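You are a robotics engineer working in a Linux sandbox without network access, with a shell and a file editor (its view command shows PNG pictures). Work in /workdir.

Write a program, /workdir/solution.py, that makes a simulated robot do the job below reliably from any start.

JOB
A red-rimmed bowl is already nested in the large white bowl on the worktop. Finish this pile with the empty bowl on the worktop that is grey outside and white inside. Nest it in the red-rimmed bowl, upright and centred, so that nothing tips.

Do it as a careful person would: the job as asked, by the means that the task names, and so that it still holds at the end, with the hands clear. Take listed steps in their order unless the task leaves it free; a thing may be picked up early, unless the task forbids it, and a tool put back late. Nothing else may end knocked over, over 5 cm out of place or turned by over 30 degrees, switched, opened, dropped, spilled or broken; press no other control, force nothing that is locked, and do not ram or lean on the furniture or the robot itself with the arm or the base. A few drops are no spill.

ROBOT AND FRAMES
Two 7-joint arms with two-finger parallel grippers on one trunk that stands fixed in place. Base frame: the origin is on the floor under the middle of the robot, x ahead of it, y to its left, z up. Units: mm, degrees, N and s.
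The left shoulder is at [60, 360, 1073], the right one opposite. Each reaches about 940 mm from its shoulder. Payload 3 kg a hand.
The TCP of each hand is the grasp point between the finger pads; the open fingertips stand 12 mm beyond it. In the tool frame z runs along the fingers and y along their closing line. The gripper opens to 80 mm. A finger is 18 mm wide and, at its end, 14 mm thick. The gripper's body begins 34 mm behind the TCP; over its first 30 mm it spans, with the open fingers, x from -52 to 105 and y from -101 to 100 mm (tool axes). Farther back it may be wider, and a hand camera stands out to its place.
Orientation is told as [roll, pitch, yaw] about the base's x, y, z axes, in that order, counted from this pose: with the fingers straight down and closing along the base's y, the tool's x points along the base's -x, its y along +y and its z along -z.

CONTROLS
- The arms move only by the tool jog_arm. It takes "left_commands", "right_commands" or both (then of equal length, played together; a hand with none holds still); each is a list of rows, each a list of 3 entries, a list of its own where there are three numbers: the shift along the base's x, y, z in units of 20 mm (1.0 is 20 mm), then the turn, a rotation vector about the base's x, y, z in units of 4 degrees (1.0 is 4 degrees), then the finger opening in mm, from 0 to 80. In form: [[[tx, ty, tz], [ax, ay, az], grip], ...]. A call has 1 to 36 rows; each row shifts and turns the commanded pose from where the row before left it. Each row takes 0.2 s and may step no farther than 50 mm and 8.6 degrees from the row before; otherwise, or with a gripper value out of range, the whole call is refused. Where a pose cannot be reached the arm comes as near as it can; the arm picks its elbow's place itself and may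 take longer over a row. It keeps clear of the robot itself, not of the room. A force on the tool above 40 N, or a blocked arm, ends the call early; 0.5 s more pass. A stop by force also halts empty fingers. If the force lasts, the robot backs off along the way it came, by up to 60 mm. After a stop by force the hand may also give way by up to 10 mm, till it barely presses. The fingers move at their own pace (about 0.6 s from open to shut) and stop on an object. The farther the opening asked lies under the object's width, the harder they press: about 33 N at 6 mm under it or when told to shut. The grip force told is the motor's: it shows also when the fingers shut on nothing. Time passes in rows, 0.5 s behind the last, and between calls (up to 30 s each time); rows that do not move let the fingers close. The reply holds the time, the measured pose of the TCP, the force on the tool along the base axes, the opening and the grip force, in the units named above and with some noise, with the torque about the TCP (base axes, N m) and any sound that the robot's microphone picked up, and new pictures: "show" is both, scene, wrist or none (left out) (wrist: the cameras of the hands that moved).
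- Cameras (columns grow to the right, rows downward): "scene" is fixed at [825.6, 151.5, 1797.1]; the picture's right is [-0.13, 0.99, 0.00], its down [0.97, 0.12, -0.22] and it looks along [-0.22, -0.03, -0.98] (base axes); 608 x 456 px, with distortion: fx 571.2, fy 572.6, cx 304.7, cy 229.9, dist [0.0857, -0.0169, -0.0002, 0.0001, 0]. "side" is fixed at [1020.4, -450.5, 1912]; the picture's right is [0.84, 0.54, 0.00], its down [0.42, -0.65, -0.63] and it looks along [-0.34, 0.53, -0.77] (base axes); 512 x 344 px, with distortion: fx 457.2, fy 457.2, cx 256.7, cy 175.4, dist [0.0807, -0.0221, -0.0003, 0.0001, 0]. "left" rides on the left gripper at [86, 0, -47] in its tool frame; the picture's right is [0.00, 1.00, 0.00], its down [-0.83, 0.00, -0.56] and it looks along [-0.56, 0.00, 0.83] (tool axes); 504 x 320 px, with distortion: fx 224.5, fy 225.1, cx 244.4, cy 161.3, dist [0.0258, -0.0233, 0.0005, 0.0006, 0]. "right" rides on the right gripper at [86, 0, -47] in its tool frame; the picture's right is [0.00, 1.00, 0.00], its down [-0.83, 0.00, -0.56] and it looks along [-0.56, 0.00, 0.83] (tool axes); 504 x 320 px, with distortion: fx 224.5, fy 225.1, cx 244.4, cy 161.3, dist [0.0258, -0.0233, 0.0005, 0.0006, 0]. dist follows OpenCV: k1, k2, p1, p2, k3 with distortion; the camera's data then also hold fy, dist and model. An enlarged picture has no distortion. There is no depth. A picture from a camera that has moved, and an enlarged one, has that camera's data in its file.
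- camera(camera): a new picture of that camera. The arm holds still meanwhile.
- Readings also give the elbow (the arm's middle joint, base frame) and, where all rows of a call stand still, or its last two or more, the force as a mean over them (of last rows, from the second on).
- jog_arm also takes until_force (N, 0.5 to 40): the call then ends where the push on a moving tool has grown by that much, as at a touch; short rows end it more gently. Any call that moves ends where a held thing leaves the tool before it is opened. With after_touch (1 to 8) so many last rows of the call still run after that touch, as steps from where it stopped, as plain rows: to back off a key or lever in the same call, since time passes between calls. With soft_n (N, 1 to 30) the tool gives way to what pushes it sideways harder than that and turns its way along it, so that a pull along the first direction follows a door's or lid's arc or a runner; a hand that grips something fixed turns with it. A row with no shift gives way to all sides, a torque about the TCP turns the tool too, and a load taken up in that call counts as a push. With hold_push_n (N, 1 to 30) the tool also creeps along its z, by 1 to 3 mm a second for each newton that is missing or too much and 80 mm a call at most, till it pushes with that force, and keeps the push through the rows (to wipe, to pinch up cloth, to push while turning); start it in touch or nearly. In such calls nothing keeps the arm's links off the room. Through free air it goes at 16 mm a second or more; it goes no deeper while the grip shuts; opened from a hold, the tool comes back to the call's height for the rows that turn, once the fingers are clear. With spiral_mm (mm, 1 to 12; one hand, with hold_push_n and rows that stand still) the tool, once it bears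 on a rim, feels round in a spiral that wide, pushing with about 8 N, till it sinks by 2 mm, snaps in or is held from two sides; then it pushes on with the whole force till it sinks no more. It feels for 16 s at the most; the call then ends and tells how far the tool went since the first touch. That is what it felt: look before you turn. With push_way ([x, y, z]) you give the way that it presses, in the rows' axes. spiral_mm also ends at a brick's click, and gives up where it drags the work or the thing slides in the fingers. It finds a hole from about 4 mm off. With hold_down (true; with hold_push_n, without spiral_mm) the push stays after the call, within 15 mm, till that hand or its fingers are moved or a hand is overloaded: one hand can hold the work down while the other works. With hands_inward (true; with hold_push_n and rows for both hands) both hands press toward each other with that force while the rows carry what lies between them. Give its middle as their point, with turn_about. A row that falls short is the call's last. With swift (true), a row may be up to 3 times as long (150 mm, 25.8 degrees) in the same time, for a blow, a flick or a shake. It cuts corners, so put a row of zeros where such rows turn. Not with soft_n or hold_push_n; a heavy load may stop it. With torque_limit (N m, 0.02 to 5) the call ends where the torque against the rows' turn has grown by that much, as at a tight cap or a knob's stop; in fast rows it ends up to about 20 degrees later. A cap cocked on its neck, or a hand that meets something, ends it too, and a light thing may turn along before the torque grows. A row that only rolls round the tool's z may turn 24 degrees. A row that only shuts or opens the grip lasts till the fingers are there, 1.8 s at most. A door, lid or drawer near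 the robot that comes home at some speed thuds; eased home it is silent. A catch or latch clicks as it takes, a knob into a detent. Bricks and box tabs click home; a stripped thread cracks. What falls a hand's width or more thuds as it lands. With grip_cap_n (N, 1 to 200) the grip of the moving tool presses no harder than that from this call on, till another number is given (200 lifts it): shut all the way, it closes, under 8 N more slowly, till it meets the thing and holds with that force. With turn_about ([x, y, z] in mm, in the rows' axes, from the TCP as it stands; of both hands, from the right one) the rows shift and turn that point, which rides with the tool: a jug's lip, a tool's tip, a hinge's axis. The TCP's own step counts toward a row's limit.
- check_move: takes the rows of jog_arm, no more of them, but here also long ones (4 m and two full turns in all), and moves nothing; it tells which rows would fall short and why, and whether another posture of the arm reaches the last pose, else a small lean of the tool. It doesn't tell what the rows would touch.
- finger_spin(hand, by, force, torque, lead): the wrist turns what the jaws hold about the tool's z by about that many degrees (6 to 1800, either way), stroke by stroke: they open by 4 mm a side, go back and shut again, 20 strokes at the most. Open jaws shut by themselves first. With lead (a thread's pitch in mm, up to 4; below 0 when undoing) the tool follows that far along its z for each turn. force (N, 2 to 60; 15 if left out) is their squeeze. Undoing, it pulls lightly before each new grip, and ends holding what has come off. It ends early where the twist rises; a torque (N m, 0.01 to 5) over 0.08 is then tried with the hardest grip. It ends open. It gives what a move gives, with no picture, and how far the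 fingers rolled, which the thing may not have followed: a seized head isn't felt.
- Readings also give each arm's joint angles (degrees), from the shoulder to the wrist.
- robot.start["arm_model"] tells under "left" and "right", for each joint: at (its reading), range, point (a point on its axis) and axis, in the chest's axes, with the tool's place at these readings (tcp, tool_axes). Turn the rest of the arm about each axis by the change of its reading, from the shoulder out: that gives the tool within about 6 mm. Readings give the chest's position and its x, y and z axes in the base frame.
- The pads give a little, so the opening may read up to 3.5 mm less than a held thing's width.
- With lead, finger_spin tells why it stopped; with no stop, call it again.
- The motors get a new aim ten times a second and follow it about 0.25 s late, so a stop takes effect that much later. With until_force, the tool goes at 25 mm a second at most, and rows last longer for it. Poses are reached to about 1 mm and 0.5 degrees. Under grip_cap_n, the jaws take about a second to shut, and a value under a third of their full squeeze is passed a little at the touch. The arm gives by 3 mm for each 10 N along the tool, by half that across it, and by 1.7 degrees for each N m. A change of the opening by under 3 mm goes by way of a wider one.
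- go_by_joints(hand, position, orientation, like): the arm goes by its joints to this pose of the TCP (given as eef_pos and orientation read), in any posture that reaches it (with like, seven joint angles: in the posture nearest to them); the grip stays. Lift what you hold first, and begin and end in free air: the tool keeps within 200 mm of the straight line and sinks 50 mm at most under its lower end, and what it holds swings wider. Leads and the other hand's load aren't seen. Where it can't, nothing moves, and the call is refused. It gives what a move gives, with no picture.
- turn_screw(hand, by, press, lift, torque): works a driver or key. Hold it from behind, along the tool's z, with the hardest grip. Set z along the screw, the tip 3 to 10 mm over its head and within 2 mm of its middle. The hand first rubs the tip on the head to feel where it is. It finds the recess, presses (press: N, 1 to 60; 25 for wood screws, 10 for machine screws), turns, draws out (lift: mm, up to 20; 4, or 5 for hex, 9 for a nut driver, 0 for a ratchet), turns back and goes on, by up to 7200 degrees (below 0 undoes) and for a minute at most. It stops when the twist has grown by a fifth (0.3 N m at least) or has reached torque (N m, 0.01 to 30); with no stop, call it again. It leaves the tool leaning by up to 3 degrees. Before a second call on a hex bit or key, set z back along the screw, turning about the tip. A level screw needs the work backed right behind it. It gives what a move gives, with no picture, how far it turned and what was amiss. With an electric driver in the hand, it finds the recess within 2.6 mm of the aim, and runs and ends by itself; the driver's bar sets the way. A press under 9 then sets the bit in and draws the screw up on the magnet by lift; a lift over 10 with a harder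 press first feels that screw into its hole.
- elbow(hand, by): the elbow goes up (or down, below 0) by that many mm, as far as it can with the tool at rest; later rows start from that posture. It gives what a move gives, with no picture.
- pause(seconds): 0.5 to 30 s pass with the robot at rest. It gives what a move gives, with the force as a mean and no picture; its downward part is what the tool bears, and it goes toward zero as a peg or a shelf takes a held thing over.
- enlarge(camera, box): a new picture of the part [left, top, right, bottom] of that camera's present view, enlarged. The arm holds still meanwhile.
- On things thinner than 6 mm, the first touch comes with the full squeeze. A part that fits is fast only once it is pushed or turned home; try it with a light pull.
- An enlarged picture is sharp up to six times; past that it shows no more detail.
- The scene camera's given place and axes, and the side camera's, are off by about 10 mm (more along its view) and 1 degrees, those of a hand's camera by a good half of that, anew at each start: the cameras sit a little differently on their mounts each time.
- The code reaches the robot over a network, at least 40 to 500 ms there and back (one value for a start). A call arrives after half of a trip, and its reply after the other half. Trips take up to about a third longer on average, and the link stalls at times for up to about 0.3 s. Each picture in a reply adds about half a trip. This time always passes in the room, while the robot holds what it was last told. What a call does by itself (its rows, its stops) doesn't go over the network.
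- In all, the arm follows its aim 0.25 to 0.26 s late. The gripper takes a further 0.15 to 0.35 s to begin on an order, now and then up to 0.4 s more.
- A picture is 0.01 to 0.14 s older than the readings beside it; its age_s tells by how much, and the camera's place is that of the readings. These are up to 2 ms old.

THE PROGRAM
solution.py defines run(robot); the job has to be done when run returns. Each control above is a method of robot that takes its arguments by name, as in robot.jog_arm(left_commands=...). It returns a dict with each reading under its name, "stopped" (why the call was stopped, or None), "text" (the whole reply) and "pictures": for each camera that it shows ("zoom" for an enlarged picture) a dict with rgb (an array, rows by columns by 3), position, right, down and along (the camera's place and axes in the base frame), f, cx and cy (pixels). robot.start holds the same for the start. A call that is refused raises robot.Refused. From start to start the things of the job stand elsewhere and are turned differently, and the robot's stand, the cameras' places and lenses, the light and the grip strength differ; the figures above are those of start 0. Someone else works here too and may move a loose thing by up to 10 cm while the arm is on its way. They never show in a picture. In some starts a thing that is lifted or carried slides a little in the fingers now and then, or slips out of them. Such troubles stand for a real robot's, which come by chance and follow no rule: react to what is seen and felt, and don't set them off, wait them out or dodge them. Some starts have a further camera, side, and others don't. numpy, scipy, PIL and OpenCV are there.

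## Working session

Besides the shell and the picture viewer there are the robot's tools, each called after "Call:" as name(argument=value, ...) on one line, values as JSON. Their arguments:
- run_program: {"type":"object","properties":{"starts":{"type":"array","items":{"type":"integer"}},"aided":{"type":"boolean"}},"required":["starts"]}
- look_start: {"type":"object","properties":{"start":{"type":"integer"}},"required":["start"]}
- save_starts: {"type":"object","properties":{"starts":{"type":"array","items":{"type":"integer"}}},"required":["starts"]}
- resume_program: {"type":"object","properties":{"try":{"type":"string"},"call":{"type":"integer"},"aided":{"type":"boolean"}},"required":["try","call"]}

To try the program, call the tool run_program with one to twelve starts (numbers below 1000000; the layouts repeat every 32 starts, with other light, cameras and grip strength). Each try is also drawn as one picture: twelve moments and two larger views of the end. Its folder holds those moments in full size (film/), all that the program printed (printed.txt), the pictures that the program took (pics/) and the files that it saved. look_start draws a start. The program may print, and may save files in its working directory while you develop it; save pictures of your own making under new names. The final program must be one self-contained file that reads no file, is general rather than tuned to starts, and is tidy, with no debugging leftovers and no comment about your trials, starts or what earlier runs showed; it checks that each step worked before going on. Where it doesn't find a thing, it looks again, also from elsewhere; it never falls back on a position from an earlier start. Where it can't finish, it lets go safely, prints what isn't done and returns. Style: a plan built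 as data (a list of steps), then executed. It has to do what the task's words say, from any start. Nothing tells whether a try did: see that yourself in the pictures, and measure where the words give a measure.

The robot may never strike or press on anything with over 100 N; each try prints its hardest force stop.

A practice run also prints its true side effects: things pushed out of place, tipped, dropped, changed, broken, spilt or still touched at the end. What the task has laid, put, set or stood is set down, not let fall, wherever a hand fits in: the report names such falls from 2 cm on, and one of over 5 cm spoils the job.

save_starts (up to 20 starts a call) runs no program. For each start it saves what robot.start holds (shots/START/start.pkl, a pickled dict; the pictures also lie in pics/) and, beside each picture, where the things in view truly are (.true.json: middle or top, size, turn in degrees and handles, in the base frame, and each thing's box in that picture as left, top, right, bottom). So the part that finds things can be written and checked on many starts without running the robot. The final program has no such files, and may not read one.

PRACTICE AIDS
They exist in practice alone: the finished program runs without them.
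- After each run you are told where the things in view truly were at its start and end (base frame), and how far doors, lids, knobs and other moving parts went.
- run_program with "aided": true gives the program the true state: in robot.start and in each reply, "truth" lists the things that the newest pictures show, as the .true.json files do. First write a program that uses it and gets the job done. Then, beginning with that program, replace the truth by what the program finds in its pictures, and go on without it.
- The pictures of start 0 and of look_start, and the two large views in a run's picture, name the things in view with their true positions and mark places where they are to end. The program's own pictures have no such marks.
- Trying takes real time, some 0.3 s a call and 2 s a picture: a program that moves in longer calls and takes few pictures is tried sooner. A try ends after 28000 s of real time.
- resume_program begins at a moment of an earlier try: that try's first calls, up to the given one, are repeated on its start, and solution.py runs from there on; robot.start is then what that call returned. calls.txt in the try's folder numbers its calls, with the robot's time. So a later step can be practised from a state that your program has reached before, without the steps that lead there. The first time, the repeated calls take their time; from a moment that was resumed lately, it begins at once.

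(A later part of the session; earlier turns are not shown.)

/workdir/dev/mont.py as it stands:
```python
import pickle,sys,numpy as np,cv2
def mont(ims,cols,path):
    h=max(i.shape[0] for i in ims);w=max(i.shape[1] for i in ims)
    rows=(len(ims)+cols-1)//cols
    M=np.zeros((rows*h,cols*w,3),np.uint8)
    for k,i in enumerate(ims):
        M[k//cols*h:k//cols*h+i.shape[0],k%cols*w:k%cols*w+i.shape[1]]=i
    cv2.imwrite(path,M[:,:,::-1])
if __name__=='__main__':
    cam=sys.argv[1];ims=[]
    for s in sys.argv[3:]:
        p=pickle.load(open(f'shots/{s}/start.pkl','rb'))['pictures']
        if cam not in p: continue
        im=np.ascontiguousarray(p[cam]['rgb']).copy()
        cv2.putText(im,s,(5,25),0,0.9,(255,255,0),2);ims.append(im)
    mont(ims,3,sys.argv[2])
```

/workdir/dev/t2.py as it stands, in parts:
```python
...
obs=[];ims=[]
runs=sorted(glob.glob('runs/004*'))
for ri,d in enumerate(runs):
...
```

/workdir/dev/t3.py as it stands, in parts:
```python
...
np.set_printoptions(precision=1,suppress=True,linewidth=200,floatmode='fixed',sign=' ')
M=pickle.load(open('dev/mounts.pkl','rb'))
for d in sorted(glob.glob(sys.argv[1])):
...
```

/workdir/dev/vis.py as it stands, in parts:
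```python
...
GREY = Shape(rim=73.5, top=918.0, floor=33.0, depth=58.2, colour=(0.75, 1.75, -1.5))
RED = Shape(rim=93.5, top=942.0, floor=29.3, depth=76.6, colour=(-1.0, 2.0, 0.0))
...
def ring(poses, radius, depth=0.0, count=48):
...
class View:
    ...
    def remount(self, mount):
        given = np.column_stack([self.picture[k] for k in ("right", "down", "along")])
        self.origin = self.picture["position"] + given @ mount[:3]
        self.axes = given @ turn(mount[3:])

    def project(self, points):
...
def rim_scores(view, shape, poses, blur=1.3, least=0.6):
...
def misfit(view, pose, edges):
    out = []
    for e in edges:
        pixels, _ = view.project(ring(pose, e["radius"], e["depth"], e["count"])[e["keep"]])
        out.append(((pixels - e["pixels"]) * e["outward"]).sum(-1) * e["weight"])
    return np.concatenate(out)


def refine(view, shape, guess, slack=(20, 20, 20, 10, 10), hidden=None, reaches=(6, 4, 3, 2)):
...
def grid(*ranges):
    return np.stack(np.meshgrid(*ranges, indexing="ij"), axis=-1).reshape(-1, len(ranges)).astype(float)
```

```bash
cd /workdir; python3 - <<'E'
import pickle
for s,tg in ((4,'over'),(12,'lift2'),(14,'open')):
    L=pickle.load(open(f'runs/004_start{s}/log.pkl','rb'))
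    r=[e[1] for e in L if e[0]==tg][0]
    print({k:v for k,v in r.items() if k not in('text','pictures','truth') and not k.startswith(('right','chest'))})
E
cat > dev/t4.py <<'E'
import sys,pickle,json,time
sys.path.insert(0,'dev')
from vis import *
np.set_printoptions(precision=2,suppress=True,linewidth=200)
rows={}
for i in range(16):
    s=pickle.load(open(f'shots/{i}/start.pkl','rb'))
    T={}
    for c in s['pictures']:
        for t in json.load(open(f'shots/{i}/pics/000_{c}.true.json'))['things']: T.setdefault(t['name'],{}).update(t)
    for nm,sh,tr in (('grey',GREY,T['cereal bowl']['centre']),('red',RED,T['noodle bowl']['top'])):
        for c in ('scene','side','left','right'):
            v=View(s['pictures'][c])
            G=grid(np.arange(300,1200,4),np.arange(-400,1000,4),[sh.top],[0],[0])
            sc=rim_scores(v,sh,G)
            for k in range(3):
                g=G[sc.argmax()]; s0=sc.max(); sc[np.linalg.norm(G-g,axis=1)<25]=0
                pose,edges,q,m=refine(v,sh,g,reaches=(4,3,2))
                f=edges[1]; fq=(np.abs(misfit(v,pose,[f])/f['weight'])<1).sum()/max(f['seen'].sum(),8)
                def samp(im,r,d):
                    p,seen=v.project(ring(pose,r,d,90)); return map_coordinates(im,[p[seen,1],p[seen,0]],order=1)
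                red=v.log[...,0]-v.log[...,1]
                rd=max(np.percentile(samp(red,sh.rim+o,0),75) for o in (0,1,2))-np.median(samp(red,sh.rim-10,0))
                gr=np.concatenate([np.abs(np.diff(samp(v.log[...,1],sh.rim*k,0))) for k in (.3,.5,.7)])
                ok=np.linalg.norm(pose[:2]-tr[:2])<45 and abs(pose[2]-sh.top)<40 and np.linalg.norm(pose[3:])<8
                rows.setdefault((nm,c,bool(ok)),[]).append([rim_scores(v,sh,pose[None])[0],q,fq,rd,np.percentile(gr,70) if len(gr) else 1,abs(pose[2]-sh.top),np.linalg.norm(pose[3:])])
for k in sorted(rows):
    a=np.array(rows[k]); print(k,len(a),'min',a.min(0),'med',np.median(a,0),'max',a.max(0))
pickle.dump(rows,open('dev/rows.pkl','wb'))
for k in sorted(rows):
    if not k[2]:
        for a in rows[k]:
            if a[1]>.6 and a[0]>.5: print(k,np.array(a))
E
python3 dev/t4.py
```

```text
{'stopped': None, 'clock': 24.7, 'left_eef_pos': [841.5, 17.1, 1021.7], 'left_orientation': [-18.1, 0.2, 65.9], 'left_force': [0.8, -0.4, -3.2], 'left_mean force': [-0.16, -0.19, -3.14], 'left_torque': [0.12, 0.22, -0.04], 'left_grip_width': 3.8, 'left_gripper_force': 42.5, 'left_joint angles': [21.8, 59.3, 4.6, 38.9, -4.0, 63.9, 90.6], 'left_elbow': [350.6, 236.2, 1162.5], "left joints allow a turn about the tool's z of": [300.0, -30.0]}
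{'stopped': 'stopped in row 8 (left hand): the held thing left the tool; the commanded pose is now the measured one', 'clock': 19.6, 'left_eef_pos': [544.6, 222.0, 1030.1], 'left_orientation': [-17.9, -0.2, 68.6], 'left_force': [-0.5, 0.2, -0.5], 'left_mean force': [-0.16, 0.35, -0.19], 'left_torque': [0.01, 0.01, 0.02], 'left_grip_width': 0.0, 'left_gripper_force': 28.8, 'left_joint angles': [8.9, -11.6, 6.9, 144.0, 5.9, 29.7, 79.9], 'left_elbow': [79.2, 346.9, 1396.9], "left joints allow a turn about the tool's z of": [330.0, -40.0], 'stopped in row 8 (left hand)': 'the held thing left the tool; the commanded pose is now the measured one'}
{'stopped': 'stopped in row 4 (left hand): the held thing left the tool; the commanded pose is now the measured one', 'clock': 29.5, 'left_eef_pos': [800.7, 112.0, 950.1], 'left_orientation': [-18.4, 0.0, 72.1], 'left_force': [-0.3, 0.4, 1.8], 'left_mean force': [3.09, -0.85, 0.02], 'left_torque': [-0.01, 0.01, 0.04], 'left_grip_width': 6.8, 'left_gripper_force': 0.0, 'left_joint angles': [17.1, 40.1, 1.8, 83.4, -2.0, 38.1, 91.8], 'left_elbow': [314.0, 279.5, 1264.6], "left joints allow a turn about the tool's z of": [330.0, -50.0], 'stopped in row 4 (left hand)': 'the held thing left the tool; the commanded pose is now the measured one'}
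('grey', 'left', False) 32 min [ 0.44  0.34  0.   -0.03  0.    0.36  0.88] med [0.56 0.52 0.12 0.01 0.04 4.36 3.33] max [ 0.73  0.96  0.5   0.06  0.07 97.48 15.98]
('grey', 'left', True) 16 min [ 0.67  0.74  0.29 -0.01  0.01  0.59  0.56] med [ 0.86  1.    0.9  -0.01  0.02  3.19  0.93] max [0.96 1.   1.   0.   0.03 7.93 2.42]
('grey', 'right', False) 32 min [ 0.37  0.37  0.   -0.01  0.    0.32  0.48] med [0.49 0.55 0.   0.01 0.04 4.58 4.39] max [ 0.64  0.7   0.38  0.28  0.09 90.   11.56]
('grey', 'right', True) 16 min [ 0.48  0.61  0.   -0.02  0.01  0.58  0.24] med [ 0.91  1.    0.93 -0.01  0.01  2.17  1.05] max [ 0.98  1.    1.    0.01  0.02 20.42  3.98]
('grey', 'scene', False) 32 min [ 0.41  0.35  0.03 -0.01  0.    0.56  0.67] med [ 0.5   0.53  0.2   0.01  0.03 13.26  3.78] max [  0.68   0.81   0.4    0.08   0.22 118.96  12.21]
('grey', 'scene', True) 16 min [ 0.74  0.87  0.93 -0.01  0.02  0.97  0.32] med [ 0.85  1.    1.   -0.01  0.02 10.72  0.77] max [ 0.97  1.    1.    0.    0.02 33.4   2.77]
('grey', 'side', False) 32 min [ 0.28  0.42  0.   -0.13  0.    0.45  0.31] med [ 0.49  0.55  0.    0.    0.03 15.01  3.76] max [  0.8    0.98   0.6    0.26   0.11 119.56  19.63]
('grey', 'side', True) 16 min [ 0.57  0.72  0.59 -0.02  0.01  1.04  0.5 ] med [ 0.72  0.82  0.86 -0.01  0.02  5.95  1.31] max [ 0.87  1.    1.   -0.    0.03 18.78  2.26]
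('red', 'left', False) 32 min [ 0.38  0.33  0.   -0.01  0.01  0.29  0.54] med [0.5  0.47 0.2  0.01 0.05 7.12 2.46] max [ 0.64  0.68  0.35  0.18  0.08 18.69  7.14]
('red', 'left', True) 16 min [0.51 0.73 0.   0.21 0.01 0.02 0.33] med [0.68 0.81 0.34 0.29 0.02 3.39 0.86] max [0.88 0.93 0.89 0.38 0.03 7.82 2.16]
('red', 'right', False) 33 min [0.32 0.38 0.   0.   0.01 0.23 0.18] med [0.44 0.52 0.   0.01 0.02 2.09 2.48] max [ 0.54  0.74  0.89  0.12  0.14 57.02  8.69]
('red', 'right', True) 15 min [0.65 0.67 0.   0.19 0.01 0.07 0.13] med [0.87 0.9  0.86 0.3  0.01 3.07 0.69] max [ 0.97  1.    1.    0.44  0.04 13.49  1.24]
('red', 'scene', False) 32 min [ 0.3   0.28  0.05 -0.    0.    0.7   0.48] med [ 0.49  0.51  0.23  0.01  0.05 14.94  3.56] max [ 0.78  0.84  0.47  0.05  0.2  89.88  7.72]
('red', 'scene', True) 16 min [0.98 1.   0.85 0.22 0.01 3.26 0.34] med [0.99 1.   0.97 0.31 0.02 7.7  0.86] max [ 1.    1.    1.    0.42  0.02 23.7   2.64]
('red', 'side', False) 31 min [0.35 0.38 0.   0.   0.01 0.19 0.36] med [ 0.51  0.55  0.    0.01  0.04 14.95  4.33] max [  0.74   0.84   0.56   0.03   0.06 102.32  12.93]
('red', 'side', True) 17 min [0.44 0.45 0.33 0.02 0.01 0.63 0.2 ] med [0.94 1.   0.95 0.25 0.02 4.32 0.62] max [ 0.99  1.    1.    0.45  0.02 13.79  6.94]
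('grey', 'left', False) [0.73 0.85 0.5  0.06 0.05 7.17 1.34]
('grey', 'left', False) [ 0.65  0.62  0.23 -0.    0.05  0.98  1.89]
('grey', 'left', False) [ 0.64  0.96  0.   -0.03  0.05  3.08  1.73]
('grey', 'left', False) [0.65 0.68 0.17 0.01 0.06 2.36 2.85]
('grey', 'left', False) [ 0.58  0.6   0.   -0.01  0.04  1.87  2.42]
('grey', 'left', False) [0.65 0.73 0.   0.01 0.05 3.67 5.65]
('grey', 'right', False) [0.63 0.67 0.   0.   0.01 1.11 5.94]
('grey', 'right', False) [0.55 0.69 0.   0.01 0.03 0.45 2.46]
('grey', 'right', False) [ 0.54  0.62  0.    0.01  0.01 50.48  5.26]
('grey', 'right', False) [0.53 0.7  0.   0.01 0.03 3.17 6.92]
('grey', 'right', False) [ 0.64  0.68  0.38 -0.01  0.05  7.34  6.94]
('grey', 'right', False) [ 0.57  0.62  0.    0.02  0.01 56.33  9.07]
('grey', 'right', False) [0.52 0.67 0.   0.01 0.01 7.64 2.86]
('grey', 'right', False) [0.56 0.61 0.   0.01 0.01 5.32 4.08]
('grey', 'scene', False) [0.59 0.81 0.15 0.02 0.03 0.84 0.9 ]
('grey', 'scene', False) [ 0.53  0.67  0.07  0.03  0.01 36.37  5.11]
('grey', 'scene', False) [  0.56   0.65   0.14   0.01   0.02 118.96   9.35]
('grey', 'scene', False) [ 0.56  0.71  0.25  0.01  0.03 22.45  4.27]
('grey', 'scene', False) [ 0.53  0.71  0.07  0.    0.01 46.33  1.82]
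('grey', 'scene', False) [0.63 0.66 0.21 0.01 0.05 2.86 6.42]
('grey', 'scene', False) [ 0.53  0.76  0.05  0.    0.   11.79  3.35]
('grey', 'scene', False) [ 0.68  0.62  0.3   0.01  0.22 54.39 11.72]
('grey', 'side', False) [ 0.53  0.73  0.    0.    0.03 19.74  1.  ]
('grey', 'side', False) [ 0.75  0.72  0.1   0.    0.05 26.19  8.73]
('grey', 'side', False) [ 0.68  0.88  0.   -0.    0.04 14.89  0.59]
('grey', 'side', False) [ 0.8   0.94  0.   -0.01  0.03  7.16  0.96]
('grey', 'side', False) [ 0.6   0.68  0.    0.02  0.04 47.59  6.74]
('grey', 'side', False) [ 0.5   0.62  0.3   0.02  0.02 26.54  3.74]
('grey', 'side', False) [ 0.57  0.7   0.    0.01  0.04 18.91  6.46]
('red', 'left', False) [ 0.5   0.61  0.23  0.02  0.06 15.73  4.52]
('red', 'left', False) [ 0.64  0.68  0.   -0.    0.07  3.1   7.14]
('red', 'right', False) [ 0.51  0.6   0.    0.01  0.02 24.32  2.48]
('red', 'right', False) [0.53 0.74 0.   0.01 0.02 1.2  4.18]
('red', 'scene', False) [ 0.78  0.69  0.15  0.01  0.03 25.51  7.72]
('red', 'scene', False) [ 0.69  0.61  0.2   0.01  0.05 13.85  2.78]
('red', 'scene', False) [ 0.75  0.71  0.25  0.01  0.05 50.21  5.42]
('red', 'scene', False) [0.62 0.63 0.15 0.02 0.05 3.05 4.03]
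('red', 'scene', False) [ 0.72  0.62  0.1  -0.    0.05  7.18  5.67]
('red', 'scene', False) [ 0.64  0.77  0.3   0.04  0.06 14.86  1.98]
('red', 'scene', False) [ 0.54  0.84  0.35  0.    0.05 47.44  1.1 ]
('red', 'scene', False) [ 0.51  0.63  0.15  0.    0.05 40.61  4.69]
('red', 'scene', False) [ 0.69  0.78  0.1   0.02  0.05 30.12  2.36]
('red', 'scene', False) [ 0.54  0.64  0.17  0.    0.04 15.02  7.48]
('red', 'scene', False) [ 0.59  0.61  0.23  0.    0.05 23.58  2.43]
('red', 'side', False) [ 0.6   0.68  0.24  0.01  0.04 17.53  6.95]
('red', 'side', False) [ 0.64  0.67  0.07  0.    0.05  7.04 10.32]
('red', 'side', False) [ 0.55  0.84  0.    0.01  0.04 21.18  4.8 ]
('red', 'side', False) [ 0.53  0.62  0.    0.02  0.04 28.46  5.6 ]
('red', 'side', False) [ 0.63  0.7   0.    0.02  0.04 62.79  7.05]
('red', 'side', False) [  0.62   0.63   0.     0.02   0.04 102.32   5.29]
```

```bash
cd /workdir; cat > dev/part1.py <<'E'
"""Nest the grey bowl in the red-rimmed bowl that stands in the large white bowl.

Both bowls are found by fitting their rims and floors to the pictures. One hand pinches the
grey bowl's rim, lowers it into the pile till it touches, lets go, and presses the rim level
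if it is left leaning. The steps are listed in PLAN. Units: mm, degrees and N, base frame.

A bowl's pose is [x, y, z of the middle of its rim, lean toward x, lean toward y].
"""
from collections import Counter, namedtuple

import cv2
import numpy as np
from scipy.ndimage import gaussian_filter1d, map_coordinates
from scipy.optimize import least_squares
from scipy.spatial.transform import Rotation

# rim, floor: radii of the two circles that show inside a bowl; depth: how far apart they are;
# top: height of the rim where the bowl stands; colour: weights of R, G, B that bring the rim out.
Shape = namedtuple("Shape", "name rim floor depth top colour")
GREY = Shape("grey bowl", 73.5, 33.0, 58.2, 918.0, (0.75, 1.75, -1.5))
RED = Shape("red-rimmed bowl", 93.5, 29.3, 76.6, 942.0, (-1.0, 2.0, 0.0))

UP = np.array([0.0, 0.0, 1.0])


# ---------------------------------------------------------------- geometry

def unit(vectors):
    return vectors / (np.linalg.norm(vectors, axis=-1, keepdims=True) + 1e-12)


def turn(vector):
    return Rotation.from_rotvec(vector, degrees=True).as_matrix()


def grid(*ranges):
    return np.stack(np.meshgrid(*ranges, indexing="ij"), -1).reshape(-1, len(ranges)).astype(float)


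def span(limit, step):
    return np.arange(-limit, limit + step / 2, step)


def axis_of(poses):
    lean = np.radians(poses[..., 3:])
    angle = np.linalg.norm(lean, axis=-1, keepdims=True)
    return np.concatenate([lean * np.sinc(angle / np.pi), np.cos(angle)], -1)


def pose_of(middle, axis):
    angle = np.degrees(np.arccos(np.clip(axis[..., 2:], -1, 1)))
    return np.concatenate([middle, unit(axis[..., :2]) * angle], -1)


def tilt_of(pose):
    return float(np.linalg.norm(pose[3:]))


def apart(one, other):
    return float(np.linalg.norm(one[:2] - other[:2]))


def ring(poses, radius, depth=0.0, count=60):
    """Points of a circle round the bowl's axis, that far under its rim."""
    axis = axis_of(poses)[..., None, :]
    first = unit(np.cross([0.0, 1.0, 0.0], axis))
    angle = np.linspace(0, 2 * np.pi, count, endpoint=False)[:, None]
    spokes = np.cos(angle) * first + np.sin(angle) * np.cross(axis, first)
    return poses[..., None, :3] - depth * axis + radius * spokes


# ---------------------------------------------------------------- seeing

Edge = namedtuple("Edge", "circle found pixels outward weight share")
Fit = namedtuple("Fit", "pose view rim floor")

LOOSE = np.array([20, 20, 20, 10, 10.0])
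STANDING = np.array([20, 20, 0.3, 0.1, 0.1])


class View:
    """A picture with its camera; mount corrects the camera's place and turn, in its own axes."""

    def __init__(self, picture, mount=np.zeros(6)):
        self.picture = picture
        self.levels = np.log(picture["rgb"].astype(np.float32) + 20)
        self.clear = np.zeros(self.levels.shape[:2], np.uint8)
        self.clear[3:-3, 3:-3] = 1
        self.remount(mount)

    def remount(self, mount):
        given = np.column_stack([self.picture[key] for key in ("right", "down", "along")])
        self.origin = self.picture["position"] + given @ mount[:3]
        self.axes = given @ turn(mount[3:])

    def project(self, points):
        lens = self.picture
        local = (points - self.origin) @ self.axes
        x, y = (local[..., k] / np.maximum(local[..., 2], 1.0) for k in (0, 1))
        k1, k2, p1, p2, k3 = lens.get("dist", np.zeros(5))
        rr = np.minimum(x * x + y * y, 2.5)
        gain = 1 + rr * (k1 + rr * (k2 + rr * k3))
        u = x * gain + 2 * p1 * x * y + p2 * (rr + 2 * x * x)
        v = y * gain + 2 * p2 * x * y + p1 * (rr + 2 * y * y)
        return np.stack([lens["cx"] + lens["f"] * u, lens["cy"] + lens.get("fy", lens["f"]) * v], -1)

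    def lookup(self, image, pixels):
        at = np.clip(np.rint(pixels), 0, np.array(self.clear.shape[::-1]) - 1).astype(int)
        return image[at[..., 1], at[..., 0]]

    def outline(self, points):
        """Pixels of a circle, their outward normals, and which of them can be seen."""
        pixels = self.project(points)
        along = unit(np.roll(pixels, -1, axis=-2) - np.roll(pixels, 1, axis=-2))
        return pixels, along[..., ::-1] * [-1, 1], self.lookup(self.clear, pixels) > 0

    def cover(self, points):
        """Disregard what lies behind the body that these points span."""
        corners = np.clip(self.project(points), -2000, 2000).astype(np.int32)
        cv2.fillConvexPoly(self.clear, cv2.convexHull(corners), 0)

    def signal(self, shape):
        return self.levels @ np.float32(shape.colour)


def rim_scores(view, shape, poses, blur):
    """For each pose, how well its rim lies on an edge that darkens outward (0 to 1)."""
    slope = -np.stack(np.gradient(cv2.GaussianBlur(view.signal(shape), (0, 0), blur))[::-1], -1)
    slope /= np.sqrt((slope ** 2).sum(-1, keepdims=True) + (0.006 / blur) ** 2)
    scores = []
    for part in np.array_split(poses, len(poses) // 4000 + 1):
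        pixels, outward, seen = view.outline(ring(part, shape.rim, count=40))
        match = np.clip((view.lookup(slope, pixels) * outward).sum(-1), 0, 1) ** 6
        scores.append((match * seen).sum(-1) / np.maximum(seen.sum(-1), 22))
    return np.concatenate(scores)


def trace(view, shape, pose, reach, floor):
    """Edge points within reach (pixels) of the rim, a step, or of the floor ring, a dark line."""
    circle = (shape.floor, shape.depth, 40) if floor else (shape.rim, 0.0, 120)
    points = ring(pose, *circle)
    pixels, outward, seen = view.outline(points)
    offsets = span(1.5 * reach + 3, 0.5)
    samples = (pixels[:, None, None] + outward[:, None, None] * offsets[:, None, None]
               + (outward[:, ::-1] * [1, -1])[:, None, None] * span(1.5, 1.5)[:, None])
    image = view.levels[..., 1] if floor else view.signal(shape)
    profile = map_coordinates(image, [samples[..., 1], samples[..., 0]], order=1, mode="nearest")
    width = max(2.4 if floor else 1.4, reach / 2)
    if floor:
        sight = view.origin - points
        through = points + sight * (shape.depth / (sight @ axis_of(pose)))[:, None]
        seen &= np.linalg.norm(through - pose[:3], axis=1) < shape.rim - 4
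        response = 1.4 * width ** 2 * gaussian_filter1d(profile.mean(-1), width, order=2, truncate=6)
    else:
        response = -1.4 * width * gaussian_filter1d(profile.mean(-1), width, order=1)
    peak = (response > np.roll(response, 1, 1)) & (response >= np.roll(response, -1, 1))
    peak &= (np.abs(offsets) <= reach) & (response > 0.006)
    best = (peak * np.minimum(response, 0.12) * np.exp(-(offsets / reach) ** 2)).argmax(1)
    found = seen & peak.any(1)
    before, top, after = (response[found, best[found] + k] for k in (-1, 0, 1))
    shift = offsets[best[found]] + 0.25 * (after - before) / (2 * top - before - after)
    share = (np.abs(shift) < 1.2).sum() / max(seen.sum(), len(points) / 5)
    return Edge(circle, found, pixels[found] + outward[found] * shift[:, None], outward[found],
                np.minimum(top / 0.025, 1), share)


def misfit(view, pose, edges):
    return np.concatenate([
        ((view.project(ring(pose, *edge.circle)[edge.found]) - edge.pixels) * edge.outward).sum(-1)
        * edge.weight for edge in edges])


def softened(misses, scale):
    """Residuals in which stray points count for little."""
    return np.sign(misses) * scale * np.sqrt(np.log1p((misses / scale) ** 2))


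def refine(view, shape, guess, slack, blur):
    pose = guess
    for reach in np.geomspace(3.5 * blur, 2, 4 if blur < 3 else 7):
        edges = [trace(view, shape, pose, reach, floor) for floor in (False, True)]
        pose = least_squares(
            lambda p: np.r_[softened(misfit(view, p, edges), reach / 3), (p - guess) / slack],
            pose, max_nfev=8).x
    return Fit(pose, view, *(trace(view, shape, pose, 2.5, floor) for floor in (False, True)))


def convincing(shape, fit):
    """The grey bowl must show its bare floor, the other one its red rim."""
    if fit.rim.share < 0.6:
        return False
    if shape is GREY:
        return fit.floor.share > 0.55

    def redness(radius):
        pixels, _, seen = fit.view.outline(ring(fit.pose, radius, count=120))
        levels = fit.view.lookup(fit.view.levels, pixels[seen | fit.rim.found])
        return np.percentile(levels[:, 0] - levels[:, 1], 75)

    return max(redness(shape.rim + k) for k in (0, 1, 2)) - redness(shape.rim - 8) > 0.12


def locate(view, shape, poses, slack=LOOSE, blur=1.5, tries=4):
    """The best fit of a bowl near any of the given poses, or None."""
    scores = rim_scores(view, shape, poses, blur)
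    fits = []
    for _ in range(tries):
        if scores.max() < 0.2:
            break
        guess = poses[scores.argmax()]
        scores[np.linalg.norm(poses - guess, axis=1) < 20 / blur] = 0
        fit = refine(view, shape, guess, slack, blur)
        if convincing(shape, fit) and (np.abs(fit.pose - guess) < [45, 45, 45, 15, 15]).all():
            fits.append(fit)
    return max(fits, key=lambda fit: fit.rim.share + 0.5 * fit.floor.share, default=None)
E
cat > dev/t5.py <<'E'
import sys,pickle,json,time,glob
sys.path.insert(0,'dev')
from part1 import *
np.set_printoptions(precision=1,suppress=True,linewidth=200,floatmode='fixed',sign=' ')
M=pickle.load(open('dev/mounts.pkl','rb'))
rng=np.random.default_rng(0)
S=grid(span(16,4),span(30,5),span(8,8),span(4,4),np.arange(-4,13,4))
def slid(pose,p,R,S):
    Q=turn(S[:,:3]@R.T)
    return pose_of(p+Q@(pose[:3]-p)+S[:,3:]@R[:,1:].T,Q@axis_of(pose))
E=[]
for d in sorted(glob.glob('runs/004*')):
    L=pickle.load(open(d+'/log.pkl','rb'))
    for tag,r,pl,pr,T in L:
        if tag not in ('down','shut','lift','lift2','over','lower','lower2'): continue
        tr=np.array(T['cereal bowl']['centre'])
        v=View(r['pictures']['left'],M[d])
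        g=slid(np.r_[tr+34*UP,0,0],*pl,rng.uniform(-1,1,(1,5))*[12,20,5,2,5]-[0,0,0,0,3])[0]
        t=time.time()
        f=locate(v,GREY,slid(g,*pl,S),blur=5)
        if f is None: print(d,tag,'NONE'); continue
        e=np.r_[f.pose[:3]-34*axis_of(f.pose)-tr,f.pose[3:],tilt_of(f.pose)-T['cereal bowl']['tilt'],10*f.rim.share,10*f.floor.share,time.time()-t]; E.append(e)
        if abs(e[5])>1.5 or np.abs(e[:3]).max()>3: print(d,tag,e)
E=np.array(E);print(len(E),E.mean(0),E.std(0),E.min(0))
E
python3 dev/t5.py
```

```text
runs/004_start10 lift [-3.0 -0.0  1.0 -0.0  0.6 -0.4  7.9  8.0  0.5]
runs/004_start11 lift2 NONE
runs/004_start12 down NONE
runs/004_start13 lift2 NONE
runs/004_start14 lift2 [-9.8 -5.1  7.1 -0.3  1.0  0.0  6.1  9.1  0.6]
runs/004_start4 lift2 NONE
runs/004_start4 lower [-3.0  0.3  0.5 -0.3 -1.1  0.1  8.9 10.0  0.5]
runs/004_start5 lift2 NONE
runs/004_start9 lift [-3.7  0.9  0.9  0.2 -0.4  0.4  8.5  9.1  0.5]
runs/004_start9 lift2 [-3.5  0.7  0.2 -0.3 -0.0  0.3  8.6  7.7  0.6]
runs/004_start9 lower2 [-3.1 -0.1 -0.1 -0.7  0.1 -0.2  8.1  7.1  0.6]
76 [-0.5  0.1  0.3 -0.2 -0.2  0.2  8.7  9.4  0.5] [ 1.8  1.0  0.9  0.6  0.7  0.4  0.8  0.8  0.0] [-9.8 -5.1 -0.9 -1.8 -2.5 -0.7  6.1  7.1  0.4]
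```

```bash
cd /workdir; cat > dev/t6.py <<'E'
import sys,pickle
sys.path.insert(0,'dev')
from part1 import *
from mont import mont
np.set_printoptions(precision=1,suppress=True,linewidth=200,floatmode='fixed',sign=' ')
M=pickle.load(open('dev/mounts.pkl','rb'))
ims=[]
for s,tg in ((11,'lift2'),(12,'down'),(13,'lift2'),(14,'lift2'),(4,'lift2'),(5,'lift2')):
    d=f'runs/004_start{s}'
    tag,r,pl,pr,T=[e for e in pickle.load(open(d+'/log.pkl','rb')) if e[0]==tg][0]
    tr=np.array(T['cereal bowl']['centre']); v=View(r['pictures']['left'],M[d])
    f=refine(v,GREY,np.r_[tr+34*UP,0,0],LOOSE,5)
    print(s,f.pose-np.r_[tr+34*UP,0,0],f.rim.share,f.floor.share)
    im=v.picture['rgb'].copy()
    for p in v.project(ring(f.pose,GREY.rim,count=120)): cv2.circle(im,tuple(np.rint(p).astype(int)),1,(255,0,0),-1)
    for e in (f.rim,f.floor):
        for p in e.pixels: cv2.circle(im,tuple(np.rint(p).astype(int)),1,(0,255,0),-1)
    ims.append(im)
mont(ims,3,'dev/a.png')
E
python3 dev/t6.py
```

```text
11 [ 0.1  0.7  0.2  1.5  0.1] 0.78125 0.9
12 [ 0.3 -1.2  0.3 -0.2  0.4] 0.8681318681318682 0.8333333333333334
13 [-2.4  0.5  2.4 -0.7 -0.9] 0.6 0.2777777777777778
14 [-9.9 -4.5  7.1 -0.3  1.0] 0.6111111111111112 0.9090909090909091
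4 [-3.4 -0.7  0.2 -0.4 -1.1] 0.5957446808510638 1.0
5 [ 2.5 -1.0  0.1 -0.2 -0.1] 0.8837209302325582 1.0
```

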